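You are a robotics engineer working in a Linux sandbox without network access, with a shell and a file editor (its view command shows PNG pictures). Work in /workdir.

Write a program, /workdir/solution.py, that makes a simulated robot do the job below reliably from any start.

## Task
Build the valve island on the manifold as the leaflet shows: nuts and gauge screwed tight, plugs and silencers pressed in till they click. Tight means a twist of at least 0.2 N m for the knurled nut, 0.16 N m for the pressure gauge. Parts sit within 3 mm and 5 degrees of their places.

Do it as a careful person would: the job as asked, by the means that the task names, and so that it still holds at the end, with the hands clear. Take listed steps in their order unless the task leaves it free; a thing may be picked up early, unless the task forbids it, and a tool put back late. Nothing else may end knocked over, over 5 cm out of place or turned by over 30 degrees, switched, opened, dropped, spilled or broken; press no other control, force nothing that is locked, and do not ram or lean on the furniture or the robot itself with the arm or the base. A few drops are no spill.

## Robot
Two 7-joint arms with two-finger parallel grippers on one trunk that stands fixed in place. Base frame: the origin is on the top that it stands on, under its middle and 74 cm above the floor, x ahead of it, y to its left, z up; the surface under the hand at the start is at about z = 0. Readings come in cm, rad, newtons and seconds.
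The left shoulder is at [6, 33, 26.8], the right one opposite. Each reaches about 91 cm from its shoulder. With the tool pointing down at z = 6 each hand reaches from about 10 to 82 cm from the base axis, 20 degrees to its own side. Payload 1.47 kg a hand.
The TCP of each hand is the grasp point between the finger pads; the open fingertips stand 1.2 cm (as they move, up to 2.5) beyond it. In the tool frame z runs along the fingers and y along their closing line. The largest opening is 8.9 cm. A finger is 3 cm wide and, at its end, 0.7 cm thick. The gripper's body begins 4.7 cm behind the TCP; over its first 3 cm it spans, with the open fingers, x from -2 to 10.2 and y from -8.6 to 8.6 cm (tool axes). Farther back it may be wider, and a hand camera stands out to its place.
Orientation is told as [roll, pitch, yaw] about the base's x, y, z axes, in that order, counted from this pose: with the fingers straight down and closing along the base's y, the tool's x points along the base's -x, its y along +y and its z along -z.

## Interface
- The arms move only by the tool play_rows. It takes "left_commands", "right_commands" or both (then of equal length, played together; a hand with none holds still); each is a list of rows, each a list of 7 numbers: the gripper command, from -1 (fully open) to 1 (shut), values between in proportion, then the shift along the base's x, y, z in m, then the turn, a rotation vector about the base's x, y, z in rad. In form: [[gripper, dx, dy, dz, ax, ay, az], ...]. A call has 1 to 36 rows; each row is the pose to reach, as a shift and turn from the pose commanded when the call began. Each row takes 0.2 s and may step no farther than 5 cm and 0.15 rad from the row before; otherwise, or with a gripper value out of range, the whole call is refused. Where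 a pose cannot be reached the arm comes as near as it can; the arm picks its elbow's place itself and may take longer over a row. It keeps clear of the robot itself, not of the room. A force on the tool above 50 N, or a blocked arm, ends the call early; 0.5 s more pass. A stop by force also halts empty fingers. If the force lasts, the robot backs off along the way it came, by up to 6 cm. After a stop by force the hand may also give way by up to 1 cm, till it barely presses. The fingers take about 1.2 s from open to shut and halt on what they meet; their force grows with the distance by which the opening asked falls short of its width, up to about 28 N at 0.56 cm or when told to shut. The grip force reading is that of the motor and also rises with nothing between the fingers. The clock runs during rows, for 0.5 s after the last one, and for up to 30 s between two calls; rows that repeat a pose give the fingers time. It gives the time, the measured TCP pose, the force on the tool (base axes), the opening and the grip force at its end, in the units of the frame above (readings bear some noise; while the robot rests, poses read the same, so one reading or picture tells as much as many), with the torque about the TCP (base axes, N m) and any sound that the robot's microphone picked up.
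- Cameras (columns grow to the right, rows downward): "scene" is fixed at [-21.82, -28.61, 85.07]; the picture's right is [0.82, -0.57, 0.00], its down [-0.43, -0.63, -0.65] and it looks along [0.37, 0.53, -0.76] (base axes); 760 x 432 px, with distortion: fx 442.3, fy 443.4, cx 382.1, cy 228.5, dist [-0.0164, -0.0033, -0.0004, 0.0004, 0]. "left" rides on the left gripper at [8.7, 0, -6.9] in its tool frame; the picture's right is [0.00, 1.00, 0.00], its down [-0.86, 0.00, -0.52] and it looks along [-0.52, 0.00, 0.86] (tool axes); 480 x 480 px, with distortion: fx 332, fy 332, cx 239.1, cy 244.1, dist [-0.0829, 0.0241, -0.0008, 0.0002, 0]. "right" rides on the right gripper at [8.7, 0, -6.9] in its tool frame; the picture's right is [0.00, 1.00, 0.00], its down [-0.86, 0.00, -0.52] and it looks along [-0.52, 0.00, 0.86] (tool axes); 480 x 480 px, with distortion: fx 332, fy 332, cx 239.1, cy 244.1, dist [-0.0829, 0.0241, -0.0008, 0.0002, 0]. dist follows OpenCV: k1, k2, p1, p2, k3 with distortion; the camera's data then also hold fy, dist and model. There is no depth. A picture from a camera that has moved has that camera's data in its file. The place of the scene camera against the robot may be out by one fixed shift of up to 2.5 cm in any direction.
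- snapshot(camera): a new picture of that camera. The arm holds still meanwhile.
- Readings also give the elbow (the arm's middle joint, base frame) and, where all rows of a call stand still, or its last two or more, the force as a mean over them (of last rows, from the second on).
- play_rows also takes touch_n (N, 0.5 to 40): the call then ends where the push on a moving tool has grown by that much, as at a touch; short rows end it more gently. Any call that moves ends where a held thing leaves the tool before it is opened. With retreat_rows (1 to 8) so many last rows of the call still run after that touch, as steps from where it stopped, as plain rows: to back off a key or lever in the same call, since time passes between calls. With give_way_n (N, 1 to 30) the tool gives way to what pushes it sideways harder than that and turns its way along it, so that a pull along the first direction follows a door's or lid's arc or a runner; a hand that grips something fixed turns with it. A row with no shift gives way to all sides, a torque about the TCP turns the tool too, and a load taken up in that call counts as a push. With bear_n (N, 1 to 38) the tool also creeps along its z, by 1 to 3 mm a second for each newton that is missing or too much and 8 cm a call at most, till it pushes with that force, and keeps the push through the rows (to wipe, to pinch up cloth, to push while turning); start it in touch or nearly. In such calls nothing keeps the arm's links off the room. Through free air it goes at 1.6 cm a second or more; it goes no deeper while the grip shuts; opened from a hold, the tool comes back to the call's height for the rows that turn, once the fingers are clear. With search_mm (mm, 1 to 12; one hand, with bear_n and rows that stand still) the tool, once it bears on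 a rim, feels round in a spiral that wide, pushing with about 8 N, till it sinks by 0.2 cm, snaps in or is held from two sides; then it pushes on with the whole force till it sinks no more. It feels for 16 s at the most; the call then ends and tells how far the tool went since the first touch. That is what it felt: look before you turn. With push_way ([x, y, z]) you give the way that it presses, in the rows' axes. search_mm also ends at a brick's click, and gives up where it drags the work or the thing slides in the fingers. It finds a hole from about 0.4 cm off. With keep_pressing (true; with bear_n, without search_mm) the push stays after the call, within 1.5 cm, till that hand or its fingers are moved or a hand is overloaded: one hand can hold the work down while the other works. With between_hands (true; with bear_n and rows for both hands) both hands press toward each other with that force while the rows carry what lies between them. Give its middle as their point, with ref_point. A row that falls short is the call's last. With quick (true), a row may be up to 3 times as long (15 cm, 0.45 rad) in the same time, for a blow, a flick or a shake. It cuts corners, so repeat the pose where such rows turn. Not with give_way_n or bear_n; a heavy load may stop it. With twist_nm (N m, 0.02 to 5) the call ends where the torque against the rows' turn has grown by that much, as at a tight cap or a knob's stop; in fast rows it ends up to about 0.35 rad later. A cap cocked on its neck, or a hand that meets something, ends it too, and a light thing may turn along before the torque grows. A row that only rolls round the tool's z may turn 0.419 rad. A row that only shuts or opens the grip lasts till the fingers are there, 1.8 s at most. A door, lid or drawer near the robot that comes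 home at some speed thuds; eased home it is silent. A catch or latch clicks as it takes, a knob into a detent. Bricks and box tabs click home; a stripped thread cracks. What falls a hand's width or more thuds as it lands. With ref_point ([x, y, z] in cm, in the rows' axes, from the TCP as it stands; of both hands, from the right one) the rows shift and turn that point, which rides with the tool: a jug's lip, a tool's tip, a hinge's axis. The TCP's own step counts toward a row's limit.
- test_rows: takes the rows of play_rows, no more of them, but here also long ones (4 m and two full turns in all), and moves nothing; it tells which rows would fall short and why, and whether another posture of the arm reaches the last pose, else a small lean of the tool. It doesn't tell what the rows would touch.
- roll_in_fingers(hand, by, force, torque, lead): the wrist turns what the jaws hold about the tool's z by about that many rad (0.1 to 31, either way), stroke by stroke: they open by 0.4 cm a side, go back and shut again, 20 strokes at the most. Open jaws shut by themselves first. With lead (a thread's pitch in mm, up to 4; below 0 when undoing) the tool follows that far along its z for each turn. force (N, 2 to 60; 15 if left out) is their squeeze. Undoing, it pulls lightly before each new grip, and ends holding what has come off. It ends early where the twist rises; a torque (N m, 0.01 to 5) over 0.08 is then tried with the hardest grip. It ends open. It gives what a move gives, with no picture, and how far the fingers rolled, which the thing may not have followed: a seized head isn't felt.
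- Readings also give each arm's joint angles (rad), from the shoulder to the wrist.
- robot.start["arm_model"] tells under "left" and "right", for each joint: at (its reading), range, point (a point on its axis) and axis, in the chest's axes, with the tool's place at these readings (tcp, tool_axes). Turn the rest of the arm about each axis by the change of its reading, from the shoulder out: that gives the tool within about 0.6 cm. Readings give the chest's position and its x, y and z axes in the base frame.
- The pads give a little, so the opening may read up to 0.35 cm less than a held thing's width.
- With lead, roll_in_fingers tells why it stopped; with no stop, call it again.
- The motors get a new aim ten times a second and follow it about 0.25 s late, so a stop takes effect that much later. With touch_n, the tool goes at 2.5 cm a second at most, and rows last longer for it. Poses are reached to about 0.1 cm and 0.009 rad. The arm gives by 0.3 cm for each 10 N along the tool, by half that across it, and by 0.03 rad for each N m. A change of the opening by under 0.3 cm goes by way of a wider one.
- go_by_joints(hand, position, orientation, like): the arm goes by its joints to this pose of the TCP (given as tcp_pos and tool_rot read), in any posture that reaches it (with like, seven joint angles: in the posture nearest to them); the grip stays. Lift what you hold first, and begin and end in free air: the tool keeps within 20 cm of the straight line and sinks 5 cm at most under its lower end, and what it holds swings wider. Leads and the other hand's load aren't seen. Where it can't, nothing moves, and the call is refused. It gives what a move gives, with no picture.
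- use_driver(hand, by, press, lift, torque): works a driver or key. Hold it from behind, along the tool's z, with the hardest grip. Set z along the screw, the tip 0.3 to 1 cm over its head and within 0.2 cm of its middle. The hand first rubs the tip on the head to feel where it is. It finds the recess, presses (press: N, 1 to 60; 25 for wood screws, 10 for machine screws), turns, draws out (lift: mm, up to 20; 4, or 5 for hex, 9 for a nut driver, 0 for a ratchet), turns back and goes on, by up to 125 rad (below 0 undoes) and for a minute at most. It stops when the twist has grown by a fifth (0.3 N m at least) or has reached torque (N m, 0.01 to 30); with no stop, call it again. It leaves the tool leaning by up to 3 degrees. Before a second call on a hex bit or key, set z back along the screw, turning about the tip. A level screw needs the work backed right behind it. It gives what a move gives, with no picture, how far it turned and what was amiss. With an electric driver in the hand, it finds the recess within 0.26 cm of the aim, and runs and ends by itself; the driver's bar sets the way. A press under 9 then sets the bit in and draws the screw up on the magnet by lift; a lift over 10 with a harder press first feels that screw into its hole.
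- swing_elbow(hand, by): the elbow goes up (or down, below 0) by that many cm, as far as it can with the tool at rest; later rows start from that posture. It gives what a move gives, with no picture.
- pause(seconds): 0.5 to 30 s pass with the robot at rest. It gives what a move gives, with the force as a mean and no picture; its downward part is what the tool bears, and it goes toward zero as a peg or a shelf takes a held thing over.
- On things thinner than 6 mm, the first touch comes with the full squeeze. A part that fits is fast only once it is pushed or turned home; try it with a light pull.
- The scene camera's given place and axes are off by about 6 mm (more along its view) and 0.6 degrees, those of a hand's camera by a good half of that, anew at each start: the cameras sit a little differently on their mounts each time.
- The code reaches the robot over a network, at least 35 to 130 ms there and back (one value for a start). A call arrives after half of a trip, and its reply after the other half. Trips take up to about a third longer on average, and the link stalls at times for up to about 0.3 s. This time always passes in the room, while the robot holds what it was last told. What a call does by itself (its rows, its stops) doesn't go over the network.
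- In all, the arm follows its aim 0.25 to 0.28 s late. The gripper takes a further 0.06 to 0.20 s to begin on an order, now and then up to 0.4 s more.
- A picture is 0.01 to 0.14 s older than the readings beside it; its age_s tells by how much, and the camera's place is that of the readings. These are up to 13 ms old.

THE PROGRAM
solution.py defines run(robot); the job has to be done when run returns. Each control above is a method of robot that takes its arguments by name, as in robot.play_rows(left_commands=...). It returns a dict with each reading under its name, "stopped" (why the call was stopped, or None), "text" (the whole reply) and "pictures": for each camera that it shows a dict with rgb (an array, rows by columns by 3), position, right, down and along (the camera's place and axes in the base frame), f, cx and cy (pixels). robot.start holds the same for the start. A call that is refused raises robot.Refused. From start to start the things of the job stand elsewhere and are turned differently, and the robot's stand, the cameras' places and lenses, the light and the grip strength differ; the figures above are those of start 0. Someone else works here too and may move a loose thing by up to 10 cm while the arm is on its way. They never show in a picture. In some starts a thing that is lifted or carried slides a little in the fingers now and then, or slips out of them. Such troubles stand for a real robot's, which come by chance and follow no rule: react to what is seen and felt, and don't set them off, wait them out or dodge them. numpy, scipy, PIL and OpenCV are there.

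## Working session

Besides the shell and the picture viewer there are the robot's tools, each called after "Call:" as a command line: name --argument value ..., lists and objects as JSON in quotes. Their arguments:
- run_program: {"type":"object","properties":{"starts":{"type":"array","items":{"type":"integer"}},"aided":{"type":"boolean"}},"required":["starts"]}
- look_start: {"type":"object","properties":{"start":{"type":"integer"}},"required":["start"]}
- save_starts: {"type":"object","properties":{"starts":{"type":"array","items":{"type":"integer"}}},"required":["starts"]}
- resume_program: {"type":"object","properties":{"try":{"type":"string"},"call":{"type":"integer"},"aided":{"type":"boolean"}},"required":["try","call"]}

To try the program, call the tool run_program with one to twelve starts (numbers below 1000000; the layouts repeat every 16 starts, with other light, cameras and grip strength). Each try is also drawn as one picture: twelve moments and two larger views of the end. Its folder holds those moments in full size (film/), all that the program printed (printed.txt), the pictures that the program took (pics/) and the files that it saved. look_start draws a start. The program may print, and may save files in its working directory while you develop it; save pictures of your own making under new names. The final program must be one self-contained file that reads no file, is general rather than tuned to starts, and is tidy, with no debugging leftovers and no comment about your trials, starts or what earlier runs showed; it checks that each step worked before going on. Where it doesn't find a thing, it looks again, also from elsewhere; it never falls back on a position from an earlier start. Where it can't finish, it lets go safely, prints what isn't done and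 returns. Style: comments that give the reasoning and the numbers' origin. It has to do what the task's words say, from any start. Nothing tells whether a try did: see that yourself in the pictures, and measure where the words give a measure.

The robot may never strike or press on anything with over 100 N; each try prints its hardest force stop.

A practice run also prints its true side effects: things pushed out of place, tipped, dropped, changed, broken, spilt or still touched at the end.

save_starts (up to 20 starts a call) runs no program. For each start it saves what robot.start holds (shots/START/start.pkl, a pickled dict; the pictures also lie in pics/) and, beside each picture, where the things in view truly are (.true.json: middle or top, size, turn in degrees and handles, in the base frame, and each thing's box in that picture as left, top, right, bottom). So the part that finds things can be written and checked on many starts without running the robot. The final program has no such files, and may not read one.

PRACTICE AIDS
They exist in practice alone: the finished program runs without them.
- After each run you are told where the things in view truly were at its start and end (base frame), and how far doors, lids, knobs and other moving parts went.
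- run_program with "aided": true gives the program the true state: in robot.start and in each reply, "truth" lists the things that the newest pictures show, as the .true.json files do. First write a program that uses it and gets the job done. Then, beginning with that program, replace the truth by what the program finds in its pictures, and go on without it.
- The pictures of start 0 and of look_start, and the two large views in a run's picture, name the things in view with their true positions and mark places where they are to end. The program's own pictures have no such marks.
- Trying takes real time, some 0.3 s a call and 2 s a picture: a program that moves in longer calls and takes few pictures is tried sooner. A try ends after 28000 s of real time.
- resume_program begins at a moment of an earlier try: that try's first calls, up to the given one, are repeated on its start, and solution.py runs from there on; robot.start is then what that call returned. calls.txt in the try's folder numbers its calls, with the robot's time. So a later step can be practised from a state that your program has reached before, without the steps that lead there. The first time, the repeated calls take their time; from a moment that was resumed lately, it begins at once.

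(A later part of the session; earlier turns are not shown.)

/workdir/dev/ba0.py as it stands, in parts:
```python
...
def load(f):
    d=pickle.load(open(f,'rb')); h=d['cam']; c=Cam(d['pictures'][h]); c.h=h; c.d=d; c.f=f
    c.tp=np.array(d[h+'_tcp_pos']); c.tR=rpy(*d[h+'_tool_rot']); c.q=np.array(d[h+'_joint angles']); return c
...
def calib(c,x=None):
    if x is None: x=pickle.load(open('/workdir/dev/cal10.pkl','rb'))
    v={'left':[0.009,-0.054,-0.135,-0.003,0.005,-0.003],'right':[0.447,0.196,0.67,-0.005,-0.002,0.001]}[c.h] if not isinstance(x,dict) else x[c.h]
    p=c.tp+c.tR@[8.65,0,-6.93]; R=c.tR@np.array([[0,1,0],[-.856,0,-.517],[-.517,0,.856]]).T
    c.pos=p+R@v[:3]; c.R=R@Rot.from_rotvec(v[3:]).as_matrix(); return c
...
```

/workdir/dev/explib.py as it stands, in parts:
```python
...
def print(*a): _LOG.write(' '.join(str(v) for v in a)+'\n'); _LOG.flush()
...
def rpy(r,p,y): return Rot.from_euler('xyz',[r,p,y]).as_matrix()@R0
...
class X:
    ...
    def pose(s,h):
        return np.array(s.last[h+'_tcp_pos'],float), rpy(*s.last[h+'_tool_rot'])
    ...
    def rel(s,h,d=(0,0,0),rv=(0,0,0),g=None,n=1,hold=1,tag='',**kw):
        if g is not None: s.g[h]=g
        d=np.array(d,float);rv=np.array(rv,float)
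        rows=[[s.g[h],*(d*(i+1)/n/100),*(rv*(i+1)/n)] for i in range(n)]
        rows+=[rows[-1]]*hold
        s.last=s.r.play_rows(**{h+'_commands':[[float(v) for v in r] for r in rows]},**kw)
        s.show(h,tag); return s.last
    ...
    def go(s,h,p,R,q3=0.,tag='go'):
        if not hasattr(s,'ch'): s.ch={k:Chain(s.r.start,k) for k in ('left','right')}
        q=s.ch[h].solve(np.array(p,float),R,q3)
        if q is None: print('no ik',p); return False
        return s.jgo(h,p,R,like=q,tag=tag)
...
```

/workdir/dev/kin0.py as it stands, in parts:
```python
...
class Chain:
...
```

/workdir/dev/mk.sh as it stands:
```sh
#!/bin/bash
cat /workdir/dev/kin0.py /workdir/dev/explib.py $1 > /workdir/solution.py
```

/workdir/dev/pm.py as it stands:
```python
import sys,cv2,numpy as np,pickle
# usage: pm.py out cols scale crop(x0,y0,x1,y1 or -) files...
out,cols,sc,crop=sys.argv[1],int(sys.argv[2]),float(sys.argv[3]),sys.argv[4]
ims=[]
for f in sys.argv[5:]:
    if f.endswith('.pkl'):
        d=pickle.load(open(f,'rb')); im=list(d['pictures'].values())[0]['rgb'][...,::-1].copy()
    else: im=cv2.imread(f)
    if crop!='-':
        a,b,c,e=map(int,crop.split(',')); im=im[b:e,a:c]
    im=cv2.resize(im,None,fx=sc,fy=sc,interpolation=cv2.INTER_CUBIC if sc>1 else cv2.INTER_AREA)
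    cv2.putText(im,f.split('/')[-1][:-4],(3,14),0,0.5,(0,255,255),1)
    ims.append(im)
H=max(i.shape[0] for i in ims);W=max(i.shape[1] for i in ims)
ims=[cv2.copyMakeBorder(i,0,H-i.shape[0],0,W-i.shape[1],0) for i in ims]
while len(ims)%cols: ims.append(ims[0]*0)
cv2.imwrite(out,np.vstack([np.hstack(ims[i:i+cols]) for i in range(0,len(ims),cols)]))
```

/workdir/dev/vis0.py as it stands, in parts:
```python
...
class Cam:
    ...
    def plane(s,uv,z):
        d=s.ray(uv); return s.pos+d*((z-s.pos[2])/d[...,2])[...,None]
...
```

```bash
cd /workdir; cut -c1-330 runs/006_start10/log.txt | grep -v "^left_\|^right_\|^chest\|^time"
```

```text
 t 1.0 l [40.45, 22.47, 36.0] [0.0, -0.002, 0.002] F [-0.6, -0.8, -0.7] T [0.02, 0.0, 0.01] op 8.89 gf 0.1  
 t 1.9 r [37.53, -10.95, 36.0] [0.0, 0.0, 0.002] F [0.9, 0.3, 0.3] T [0.01, -0.01, 0.01] op 8.88 gf 0.0  
go t 5.3 r [33.97, -36.01, 40.01] [0.0, 0.003, 3.14] F [-0.4, -0.2, -0.7] T [-0.01, -0.01, -0.01] op 8.88 gf 0.1  
go t 8.6 l [34.0, 35.97, 40.0] [-0.002, 0.0, -3.14] F [1.1, -0.1, 0.1] T [-0.02, 0.01, 0.01] op 8.89 gf 0.0  
grip t 10.4 l [33.99, 36.0, 40.01] [-0.002, 0.0, -3.14] F [0.0, 0.0, 0.0] T [-0.02, 0.01, 0.01] op 4.56 gf 0.0  
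go t 13.7 l [42.91, 55.85, 15.34] [0.0, 0.003, -0.401] F [-0.3, -0.2, 0.6] T [-0.02, 0.01, -0.01] op 4.56 gf 0.1  
 t 15.1 l [42.96, 55.9, 6.77] [-0.003, -0.003, -0.403] F [0.0, 0.2, -0.8] T [0.01, 0.0, 0.01] op 4.56 gf 0.0  
 fine t 16.0 l [42.98, 55.89, 6.87] [0.004, 0.004, -0.403] F [-0.3, 0.2, -0.3] T [0.0, -0.02, 0.01] op 4.56 gf 0.0  
 fine t 17.0 l [42.97, 55.88, 6.73] [-0.004, -0.004, -0.401] F [0.1, 0.2, 0.6] T [-0.05, 0.02, -0.02] op 4.56 gf 0.1  
 t 18.6 l [43.05, 55.78, 3.21] [0.002, 0.004, -0.403] F [0.3, 0.2, 0.0] T [-0.01, 0.01, 0.03] op 4.56 gf 0.1  
 fine t 19.6 l [43.0, 55.87, 3.36] [0.003, -0.005, -0.396] F [0.8, 0.6, 0.3] T [-0.05, -0.03, -0.03] op 4.56 gf 0.1  
 fine t 20.5 l [42.95, 55.88, 3.28] [-0.003, 0.002, -0.405] F [0.1, -0.5, -0.4] T [0.02, -0.02, -0.01] op 4.56 gf 0.1  
grip t 22.1 l [42.97, 55.88, 3.28] [-0.003, 0.002, -0.405] F [0.8, -0.6, -0.4] T [0.0, -0.06, -0.02] op 2.61 gf 23.0  
 t 23.9 l [42.81, 56.12, 16.33] [-0.003, 0.002, -0.405] F [0.1, 0.0, -1.5] T [0.01, 0.05, 0.02] op 2.61 gf 23.2  
go t 26.5 l [22.11, 6.77, 17.57] [0.0, 0.0, -3.142] F [0.0, -0.2, -1.3] T [0.01, -0.03, -0.01] op 2.61 gf 23.5  
 t 27.4 l [22.22, 6.94, 13.64] [-0.002, 0.002, -3.142] F [0.0, 0.6, -0.8] T [0.0, -0.01, 0.01] op 2.61 gf 23.2  
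 fine t 28.4 l [22.2, 6.72, 13.65] [0.0, 0.002, -3.142] F [0.3, 0.0, -1.8] T [0.01, 0.0, 0.04] op 2.61 gf 23.0  
 fine t 29.4 l [22.17, 6.83, 13.58] [0.004, -0.005, -3.142] F [0.4, 0.2, -2.7] T [-0.01, -0.01, 0.02] op 2.61 gf 23.1  
down t 31.2 l [22.26, 6.83, 12.05] [0.002, -0.007, -3.141] F [0.5, -0.1, -1.5] T [0.01, -0.01, 0.0] op 2.61 gf 23.1  
down t 34.8 l [22.24, 6.79, 6.08] [0.004, -0.007, -3.141] F [-1.1, 0.4, 0.8] T [0.0, -0.06, 0.01] op 2.61 gf 23.2 stopped in row 13 (left hand): the force on the tool changed by as much as was asked; the commanded pose now lies on the row's line, as far along as the tool got 
pause t 35.9 l [22.24, 6.78, 6.08] [0.004, -0.005, -3.142] F [-1.8, 1.7, 4.1] T [0.01, 0.27, -0.05] op 2.61 gf 22.7  
grip t 37.1 l [22.24, 6.78, 6.08] [0.003, -0.007, -3.141] F [-0.3, 0.4, -0.1] T [0.02, 0.02, 0.04] op 3.75 gf 0.1  
 t 38.7 l [22.22, 6.65, 15.11] [0.003, -0.005, -3.142] F [0.5, -0.2, 0.3] T [0.01, -0.02, -0.02] op 3.75 gf 0.1  
grip t 40.1 l [22.22, 6.64, 15.12] [0.003, -0.005, -3.142] F [1.1, -0.4, 0.4] T [-0.01, 0.01, -0.01] op 4.73 gf 0.1  
go t 42.7 l [38.65, 43.05, 15.22] [-0.006, -0.002, -0.241] F [-0.8, -0.4, -0.2] T [-0.01, -0.01, 0.01] op 4.73 gf 0.1  
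 t 44.0 l [38.68, 43.0, 6.63] [0.007, 0.003, -0.245] F [0.7, 0.4, -0.1] T [-0.03, -0.01, -0.02] op 4.73 gf 0.1  
 fine t 45.0 l [38.68, 43.02, 6.75] [0.0, -0.004, -0.244] F [0.4, 0.4, 0.0] T [0.02, 0.0, 0.01] op 4.73 gf 0.1  
 fine t 46.0 l [38.61, 43.1, 6.71] [0.0, -0.004, -0.244] F [0.1, -0.2, -0.7] T [-0.01, -0.02, -0.02] op 4.73 gf 0.1  
 t 47.6 l [38.88, 42.88, 3.2] [0.0, 0.01, -0.244] F [-0.1, -1.1, 0.0] T [-0.02, 0.0, 0.02] op 4.73 gf 0.0  
 fine t 48.5 l [38.56, 43.07, 3.16] [-0.002, -0.001, -0.244] F [-0.7, -0.1, -0.3] T [-0.03, 0.01, 0.01] op 4.73 gf 0.1  
 fine t 49.5 l [38.63, 42.99, 3.16] [-0.002, -0.001, -0.244] F [-0.3, 0.7, 0.4] T [0.01, -0.01, -0.03] op 4.73 gf 0.0  
grip t 51.0 l [38.65, 43.01, 3.2] [-0.002, -0.001, -0.244] F [0.1, 0.0, 0.1] T [-0.02, 0.03, -0.02] op 2.79 gf 23.4  
 t 52.9 l [38.77, 43.04, 16.23] [-0.002, -0.001, -0.244] F [-0.7, -0.4, -1.0] T [0.0, 0.01, -0.01] op 2.79 gf 22.7  
go t 55.5 l [22.17, 6.82, 17.48] [0.0, -0.002, 3.136] F [-0.4, 1.5, -1.9] T [0.0, 0.0, 0.04] op 2.79 gf 22.4  
 t 56.4 l [22.23, 6.84, 13.39] [0.0, 0.0, -3.136] F [-0.7, -0.2, -1.0] T [0.02, -0.02, 0.0] op 2.79 gf 23.0  
 fine t 57.4 l [22.25, 6.75, 13.55] [0.0, -0.002, 3.138] F [0.6, -1.1, -1.0] T [-0.02, -0.02, -0.01] op 2.79 gf 22.9  
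 fine t 58.4 l [22.1, 6.83, 13.51] [0.0, 0.0, -3.136] F [0.2, -0.5, -1.7] T [-0.02, 0.0, 0.03] op 2.79 gf 22.5  
down t 60.5 l [22.15, 6.82, 11.37] [0.0, -0.002, -3.136] F [-0.3, -0.1, -0.9] T [-0.04, -0.02, -0.01] op 2.79 gf 23.3 stopped in row 7 (left hand): the force on the tool changed by as much as was asked; the commanded pose now lies on the row's line, as far along as the tool got 
pause t 61.5 l [22.15, 6.81, 11.39] [0.0, -0.002, -3.136] F [-0.7, 0.7, -0.9] T [0.01, -0.02, -0.01] op 2.79 gf 22.1  
grip t 62.9 l [22.18, 6.78, 11.41] [0.0, -0.002, -3.136] F [-0.4, -0.3, -0.5] T [0.0, 0.02, 0.02] op 3.98 gf 0.1  
 t 64.5 l [22.07, 6.82, 20.5] [0.0, 0.0, -3.136] F [-0.4, 0.3, -0.1] T [0.03, 0.0, -0.02] op 4.01 gf 0.1  
go t 66.5 l [33.99, 36.07, 40.03] [0.003, 0.002, 3.14] F [-0.3, 0.2, 0.0] T [0.0, 0.03, 0.01] op 4.01 gf 0.1  
grip t 68.1 r [33.99, -36.0, 40.01] [0.0, 0.003, 3.142] F [-1.4, 0.1, -0.5] T [-0.01, 0.0, 0.01] op 4.63 gf 0.0  
go t 69.7 r [29.56, -22.04, 16.75] [0.002, 0.001, 3.142] F [0.2, 0.0, 1.0] T [0.01, 0.01, 0.01] op 4.63 gf 0.1  
 t 71.0 r [29.81, -21.87, 8.35] [0.0, 0.002, -3.141] F [0.8, 0.5, 0.8] T [-0.04, 0.01, 0.01] op 4.63 gf 0.1  
 fine t 72.0 r [29.51, -22.0, 8.24] [0.0, 0.003, 3.142] F [0.5, -0.4, -0.1] T [0.01, 0.0, -0.02] op 4.63 gf 0.0  
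 fine t 73.0 r [29.62, -22.04, 8.37] [-0.005, -0.009, 3.142] F [0.0, -0.3, 0.1] T [0.02, -0.01, -0.01] op 4.63 gf 0.1  
 t 74.6 r [29.42, -21.94, 4.83] [0.0, 0.002, -3.141] F [-0.5, 0.7, -1.1] T [0.02, 0.0, 0.01] op 4.63 gf 0.1  
 fine t 75.6 r [29.68, -22.06, 4.73] [0.0, 0.002, 3.141] F [-0.4, 0.4, -0.3] T [0.0, 0.0, 0.0] op 4.63 gf 0.1  
 fine t 76.5 r [29.59, -22.11, 4.83] [0.0, 0.002, -3.141] F [0.0, -0.8, 0.4] T [0.0, 0.02, 0.0] op 4.63 gf 0.0  
grip t 78.1 r [29.56, -22.02, 4.82] [0.0, 0.002, -3.141] F [-0.1, -0.4, 0.2] T [0.01, 0.0, 0.01] op 2.6 gf 23.2  
 t 79.9 r [29.49, -22.03, 17.85] [0.002, -0.002, -3.141] F [0.2, 0.0, -0.8] T [-0.01, 0.0, -0.02] op 2.6 gf 22.8  
go t 81.8 r [23.39, 6.83, 17.22] [0.003, 0.002, -1.573] F [-1.1, 0.2, -0.9] T [-0.02, 0.01, -0.03] op 2.6 gf 22.5  
 t 83.0 r [23.18, 6.7, 13.18] [-0.003, -0.002, -1.566] F [0.1, 0.7, -0.3] T [-0.04, 0.06, 0.02] op 2.6 gf 22.7  
 fine t 83.9 r [23.48, 6.86, 13.21] [-0.003, -0.002, -1.574] F [-0.2, -0.8, -1.0] T [-0.01, -0.01, 0.0] op 2.6 gf 23.3  
 fine t 84.9 r [23.4, 6.8, 13.17] [0.003, 0.003, -1.574] F [-0.3, -0.1, 0.1] T [0.03, 0.03, 0.01] op 2.6 gf 23.2  
down t 86.6 r [23.54, 6.83, 12.73] [0.003, 0.003, -1.574] F [-0.6, 1.0, 0.9] T [-0.01, -0.04, 0.02] op 2.6 gf 23.3 stopped in row 5 (right hand): the force on the tool changed by as much as was asked; the commanded pose now lies on the row's line, as far along as the tool got 
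pause t 87.6 r [23.54, 6.82, 12.73] [0.003, 0.002, -1.574] F [-0.2, -0.8, 0.4] T [0.05, 0.0, 0.01] op 2.6 gf 22.6  
roll_in_fingers t 151.4 r [23.41, 6.86, 12.31] [0.002, 0.016, 1.735] F [0.9, 0.6, -0.2] T [0.02, -0.01, 0.0] op 3.85 gf 0.0  ['fingers rolled: 18.675', 'strokes: 7']
fingers rolled: 18.675
strokes: 7
roll_in_fingers t 211.8 r [23.42, 6.81, 11.99] [0.012, 0.011, 1.726] F [-0.7, 1.2, -0.2] T [0.02, 0.01, -0.04] op 3.85 gf 0.1  ['fingers rolled: 15.708', 'strokes: 6']
fingers rolled: 15.708
strokes: 6
roll_in_fingers t 257.0 r [23.43, 6.84, 11.79] [-0.008, -0.009, -1.23] F [0.8, 0.4, -0.4] T [0.05, 0.02, 0.0] op 3.76 gf 0.0 the twist at the wrist rose to the torque asked for ['fingers rolled: 6.999', 'strokes: 5']
fingers rolled: 6.999
strokes: 5
stopped: the twist at the wrist rose to the torque asked for
221.8008749485016
```

```bash
cd /workdir; D=runs/006_start10; python3 dev/pm.py /tmp/a.png 4 0.8 - $D/s00[0236789]* $D/s01[0-7]* | head; cat $D/calls.txt | tail -12
```

```text
71 83.9 s play_rows
72 84.9 s play_rows
73 85.0 s snapshot
74 86.6 s play_rows
75 87.6 s pause
76 87.7 s snapshot
77 151.4 s roll_in_fingers
78 151.4 s snapshot
79 211.8 s roll_in_fingers
80 211.8 s snapshot
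81 257.0 s roll_in_fingers
82 257.1 s snapshot
```

View /tmp/a.png

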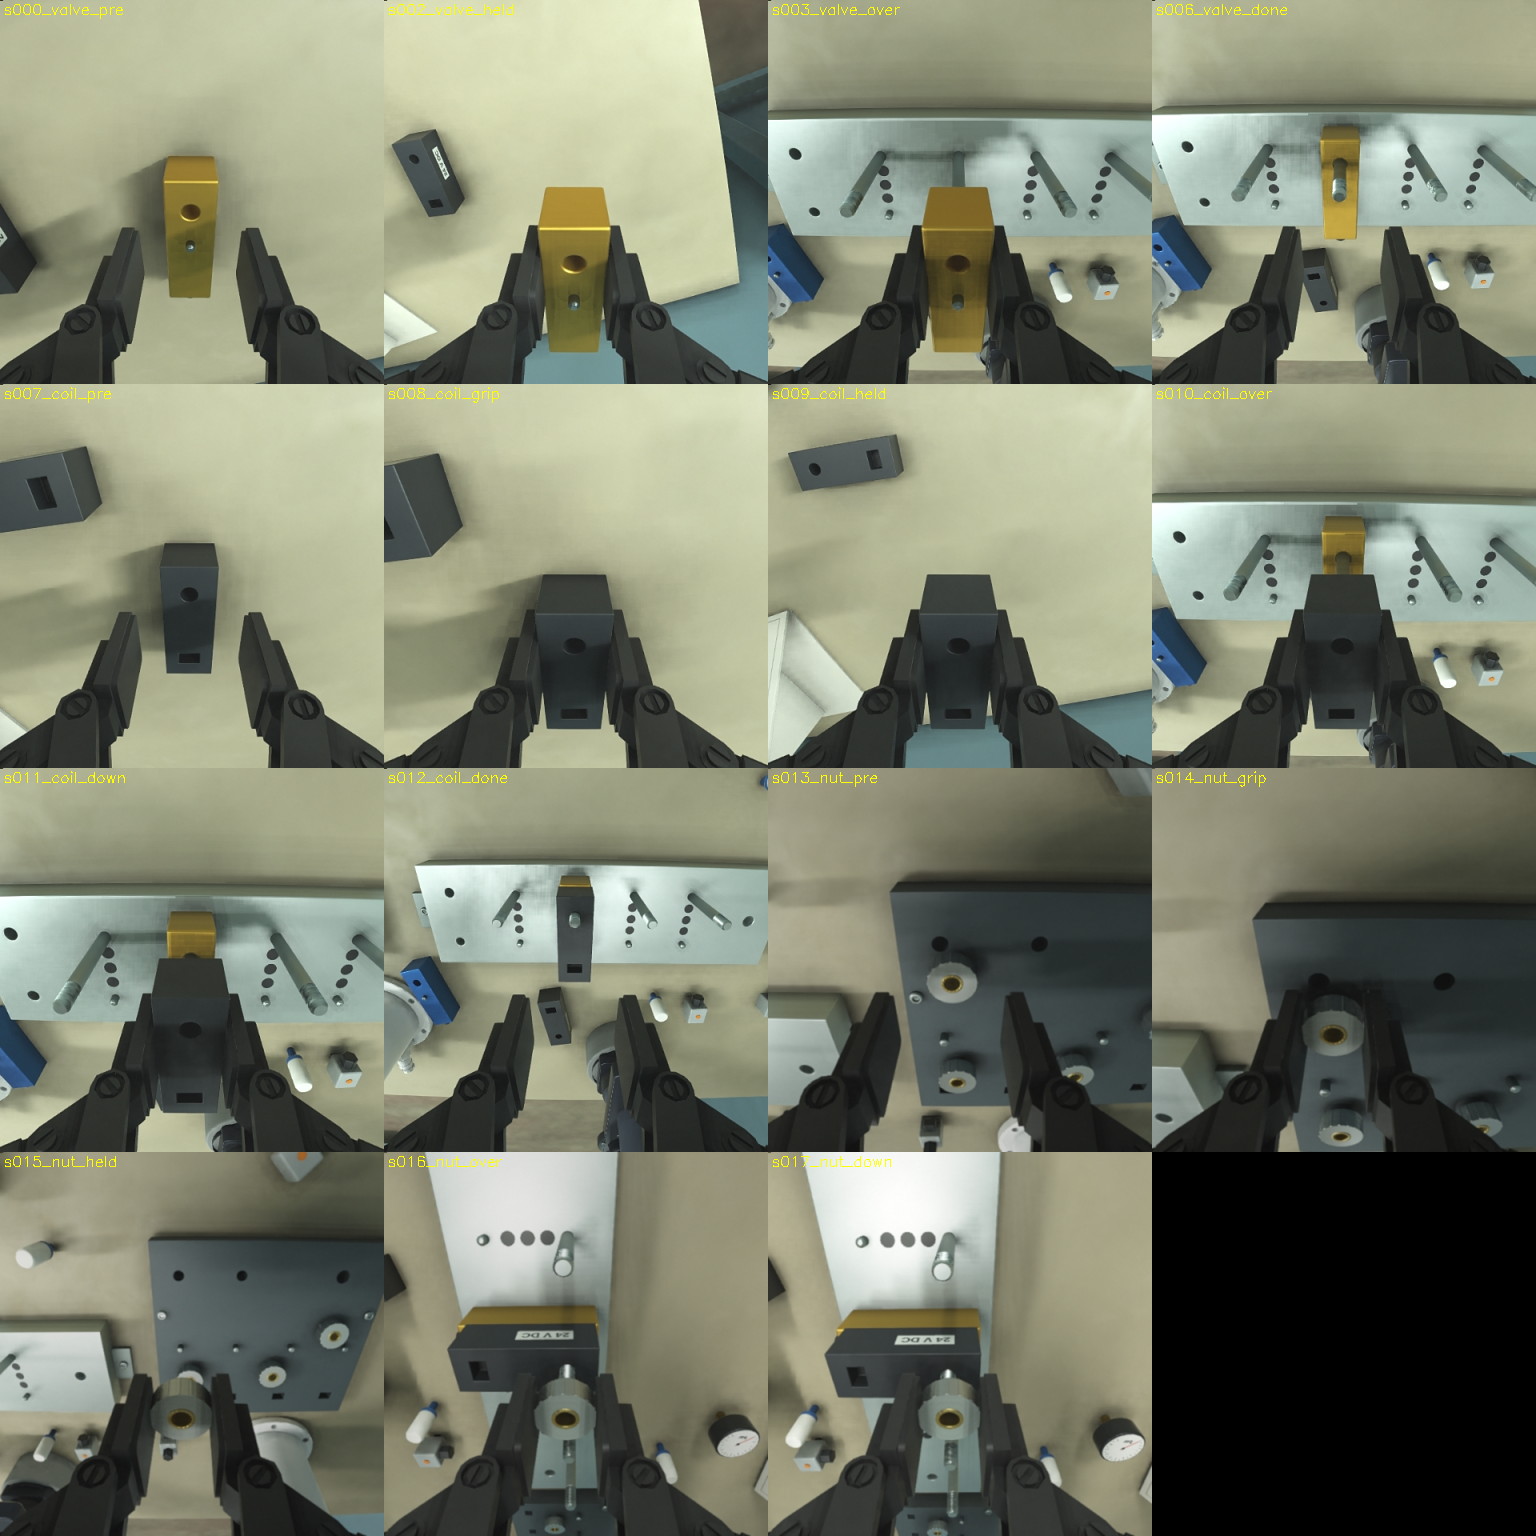

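```bash
cd /workdir
python3 - <<'EOF'
s=open('/workdir/dev/explib.py').read()
s=s.replace("Chain(s.r.start,k)","Chain(s.r.start if 'arm_model' in s.r.start else pickle.load(open('/workdir/shots/10/start.pkl','rb')),k)")
open('/workdir/dev/explib.py','w').write(s)
EOF
cat > dev/e6.py <<'EOF'
def run(robot):
    x=X(robot); pi=math.pi; h='right'
    print(list(robot.start.keys()))
    x.g[h]=0.1; x.rel(h,(0,0,9),n=4)
    rng=np.random.default_rng(0)
    def err(tag,c):
        p,R=x.pose(h); print('ERR',tag,np.round(p-c,2),np.round(Rot.from_matrix(R@R1.T).as_rotvec()*1000))
    R1=rpy(0,0,pi)
    for rep in range(2):
        c=np.array([23.,5+rep,22]); x.go(h,c,R1); err('go',c)
        for d,n,hold in [((0,0,0),1,1),((0,0,-2),2,1),((0,0,0),1,1),((0,0,0),1,6),((0,0,-1),5,1),((0,0,-1),5,4),((0.05,0,0),1,1),((0.05,0,0),1,1),((0.05,0,0),1,1),((0.05,0,0),1,1),((-0.05,0,0),1,1),((-0.05,0,0),1,1),((-0.05,0,0),1,1),((0,0.05,0),1,1),((0,0.05,0),1,1),((0,0.05,0),1,1),((0,0,-.3),1,1),((0,0,-.3),1,1),((0,0,-.3),1,1),((0,0,5),2,1)]:
            x.rel(h,d,n=n,hold=hold); c=c+d; err((d,n,hold),c)
EOF
dev/mk.sh dev/e6.py
```

```text
(no output)
```

Call:
resume_program --try "runs/006_start10" --call 81 --aided true

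```text
start 10: the program ran to its end; ended at 308 s after 43 calls; force stops 0; side effects: none; picture: runs/007_start10/film.png
truly, at the start (base frame, cm): blue lift valve middle [20.0, 32.1, 1.8], turned 85.0 degrees; black coil middle [6.7, 9.2, 1.4], turned 101.0 degrees; gold stroke valve middle [44.3, 55.3, 1.8], turned 67.0 degrees; black coil middle [24.8, 60.5, 1.4], turned 2.0 degrees; black coil middle [39.6, 42.8, 1.4], turned 76.0 degrees; blue lift valve middle [10.5, 24.5, 1.8], turned -76.0 degrees; black coil middle [30.8, 36.3, 1.4], turned 173.0 degrees; knurled nut middle [29.6, -22.0, 2.8], turned -88.0 degrees; grey plug middle [9.0, -19.4, 1.8], turned 94.0 degrees; knurled nut middle [21.0, -22.3, 2.8], turned -87.0 degrees; grey plug middle [9.0, -8.7, 1.6], turned 93.0 degrees; knurled nut middle [21.5, -30.5, 2.8], turned -54.0 degrees; grey plug middle [40.1, -29.5, 1.6], turned 135.0 degrees; knurled nut middle [26.1, -35.5, 2.8], turned -79.0 degrees; grey plug middle [30.6, -45.8, 1.6], turned 36.0 degrees; white silencer middle [33.3, -10.0, 2.3], turned 33.0 degrees
truly, at the end (base frame, cm): blue lift valve middle [20.0, 32.1, 1.8], turned 85.0 degrees; black coil middle [6.7, 9.2, 1.4], turned 101.0 degrees; gold stroke valve middle [20.8, 6.8, 4.6], turned -90.0 degrees; black coil middle [24.8, 60.5, 1.4], turned 2.0 degrees; gold stroke valve middle [7.4, 53.1, 1.8], turned 152.0 degrees; black coil middle [21.2, 6.8, 7.2], turned -90.0 degrees; blue lift valve middle [10.5, 24.5, 1.8], turned -76.0 degrees; black coil middle [30.8, 36.3, 1.4], turned 173.0 degrees; knurled nut middle [23.4, 6.8, 9.4], turned 178.0 degrees; grey plug middle [9.0, -19.4, 1.8], turned 94.0 degrees; knurled nut middle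 [21.0, -22.3, 2.8], turned -87.0 degrees; grey plug middle [9.0, -8.7, 1.6], turned 93.0 degrees; knurled nut middle [21.5, -30.5, 2.8], turned -54.0 degrees; grey plug middle [40.1, -29.5, 1.6], turned 135.0 degrees; white silencer middle [33.3, -10.0, 2.3], turned 33.0 degrees; white silencer middle [9.5, -3.6, 2.3], turned -117.0 degrees
```

```bash
cd /workdir; ls runs | tail -2; head -1 runs/007*/log.txt; grep ERR runs/007*/log.txt
```

```text
006_start10
007_start10
['stopped', 'text', 'time', 'left_tcp_pos', 'left_tool_rot', 'left_ft_force', 'left_mean force', 'left_torque', 'left_opening', 'left_grip_force', 'left_joint angles', 'left_elbow', 'right_tcp_pos', 'right_tool_rot', 'right_ft_force', 'right_mean force', 'right_torque', 'right_opening', 'right_grip_force', 'right_joint angles', 'right_elbow', 'chest position', 'chest axes', 'fingers rolled', 'strokes', 'truth', 'pictures', 'arm_model']
ERR go [-0.02  0.01  0.06] [ 0. -2.  2.]
ERR ((0, 0, 0), 1, 1) [-0.02  0.    0.03] [ 0. -2.  4.]
ERR ((0, 0, -2), 2, 1) [-0.06  0.    0.04] [0. 0. 4.]
ERR ((0, 0, 0), 1, 1) [-0.05  0.    0.06] [ 0. -2.  4.]
ERR ((0, 0, 0), 1, 6) [-0.06  0.    0.06] [ 0. -2.  4.]
ERR ((0, 0, -1), 5, 1) [-0.04  0.04  0.01] [0. 0. 4.]
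ERR ((0, 0, -1), 5, 4) [-0.01 -0.05  0.06] [ 0. -2.  4.]
ERR ((0.05, 0, 0), 1, 1) [-0.06 -0.05  0.05] [ 0. -2.  4.]
ERR ((0.05, 0, 0), 1, 1) [-0.01 -0.01  0.05] [ 0. -2.  4.]
ERR ((0.05, 0, 0), 1, 1) [0.04 0.03 0.04] [ 0. -2.  4.]
ERR ((0.05, 0, 0), 1, 1) [-0.02  0.03  0.03] [ 0. -2.  4.]
ERR ((-0.05, 0, 0), 1, 1) [0.03 0.03 0.03] [ 0. -2.  4.]
ERR ((-0.05, 0, 0), 1, 1) [-0.02  0.01  0.04] [ 0. -2.  4.]
ERR ((-0.05, 0, 0), 1, 1) [0.04 0.01 0.04] [ 0. -2.  4.]
ERR ((0, 0.05, 0), 1, 1) [ 0.04 -0.04  0.04] [ 0. -2.  4.]
ERR ((0, 0.05, 0), 1, 1) [-0.02  0.    0.03] [ 0. -2.  4.]
ERR ((0, 0.05, 0), 1, 1) [ 0.1  -0.01  0.03] [ 0. -2.  4.]
ERR ((0, 0, -0.3), 1, 1) [ 0.1  -0.02 -0.01] [ 0. -2.  4.]
ERR ((0, 0, -0.3), 1, 1) [ 0.05 -0.05 -0.03] [ 0. -2.  4.]
ERR ((0, 0, -0.3), 1, 1) [0.03 0.05 0.05] [ 0. -2.  4.]
ERR ((0, 0, 5), 2, 1) [0.07 0.08 0.04] [ 2. -2.  4.]
ERR go [0.04 0.01 0.  ] [0. 0. 4.]
ERR ((0, 0, 0), 1, 1) [0.04 0.   0.  ] [ 0. -2.  4.]
ERR ((0, 0, -2), 2, 1) [-0.04 -0.02  0.04] [0. 0. 4.]
ERR ((0, 0, 0), 1, 1) [-0.04 -0.02  0.06] [ 0. -2.  4.]
ERR ((0, 0, 0), 1, 6) [-0.04 -0.02  0.06] [ 0. -2.  4.]
ERR ((0, 0, -1), 5, 1) [-0.03 -0.05 -0.03] [0. 0. 4.]
ERR ((0, 0, -1), 5, 4) [-0.02 -0.01 -0.03] [ 0. -2.  4.]
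ERR ((0.05, 0, 0), 1, 1) [-0.07 -0.01 -0.03] [ 0. -2.  4.]
ERR ((0.05, 0, 0), 1, 1) [-0.01  0.03 -0.06] [ 0. -2.  4.]
ERR ((0.05, 0, 0), 1, 1) [ 0.06 -0.03 -0.06] [ 0. -2.  4.]
ERR ((0.05, 0, 0), 1, 1) [-0.   -0.03 -0.06] [ 0. -2.  4.]
ERR ((-0.05, 0, 0), 1, 1) [ 0.05 -0.03 -0.06] [ 0. -2.  4.]
ERR ((-0.05, 0, 0), 1, 1) [-0.01  0.05  0.05] [ 0. -2.  4.]
ERR ((-0.05, 0, 0), 1, 1) [0.04 0.05 0.04] [ 0. -2.  4.]
ERR ((0, 0.05, 0), 1, 1) [ 0.04 -0.02 -0.08] [ 0. -2.  4.]
ERR ((0, 0.05, 0), 1, 1) [ 0.04 -0.07 -0.07] [ 0. -2.  4.]
ERR ((0, 0.05, 0), 1, 1) [-0.02  0.01 -0.07] [ 0. -2.  4.]
ERR ((0, 0, -0.3), 1, 1) [ 0.    0.03 -0.02] [ 0. -2.  4.]
ERR ((0, 0, -0.3), 1, 1) [-0.01 -0.02 -0.12] [0. 0. 4.]
ERR ((0, 0, -0.3), 1, 1) [-0.01 -0.01 -0.06] [0. 0. 4.]
ERR ((0, 0, 5), 2, 1) [-0.12 -0.01 -0.01] [ 2. -2.  4.]
```

```bash
cd /workdir
python3 - <<'EOF'
import sys; sys.path.insert(0,'dev')
from ba0 import *
cal=pickle.load(open('dev/cal10.pkl','rb'))
def L(n): return calib(load(glob.glob(f'runs/005_start10/s{n:03d}*')[0]),cal)
for n,(u,v) in zip((30,31,32,33),((186,1351-1125),(519-375,1338-1125),(897-750,1296-1125),(1312-1125,1289-1125))):
    print(L(n).plane(np.array([u/1.25+90,v/1.25+90])-0.1,3.9))
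EOF
python3 - <<'EOF'
s=open('/workdir/dev/explib.py').read()
s+='''
class Y(X):
    """tracks the commanded pose"""
    def __init__(s,robot):
        super().__init__(robot); s.cmd={h:X.pose(s,h) for h in ('left','right')}
    def pose(s,h): return s.cmd[h]
    def sync(s,h): s.cmd[h]=X.pose(s,h)
    def jgo(s,h,pos,R,**k):
        ok=super().jgo(h,pos,R,**k)
        if ok: s.cmd[h]=(np.array(pos,float),R)
        return ok
    def move(s,h,pos=None,R=None,**k):
        L=super().move(h,pos,R,**k); p,Ra=s.cmd[h]
        s.cmd[h]=(p if pos is None else np.array(pos,float),Ra if R is None else R)
        if L['stopped'] or 'bear_n' in k: s.sync(h)
        return L
    def rel(s,h,d=(0,0,0),rv=(0,0,0),**k):
        L=super().rel(h,d,rv,**k); p,Ra=s.cmd[h]
        s.cmd[h]=(p+d,Rot.from_rotvec(rv).as_matrix()@Ra)
        if L['stopped'] or 'bear_n' in k: s.sync(h)
        return L
    def fine(s,*a,**k): pass
'''
open('/workdir/dev/explib.py','w').write(s)
EOF
```

```text
[38.999 -5.381  3.9  ]
[38.989 -5.358  3.9  ]
[39.012 -5.375  3.9  ]
[39.03  -5.394  3.9  ]
```

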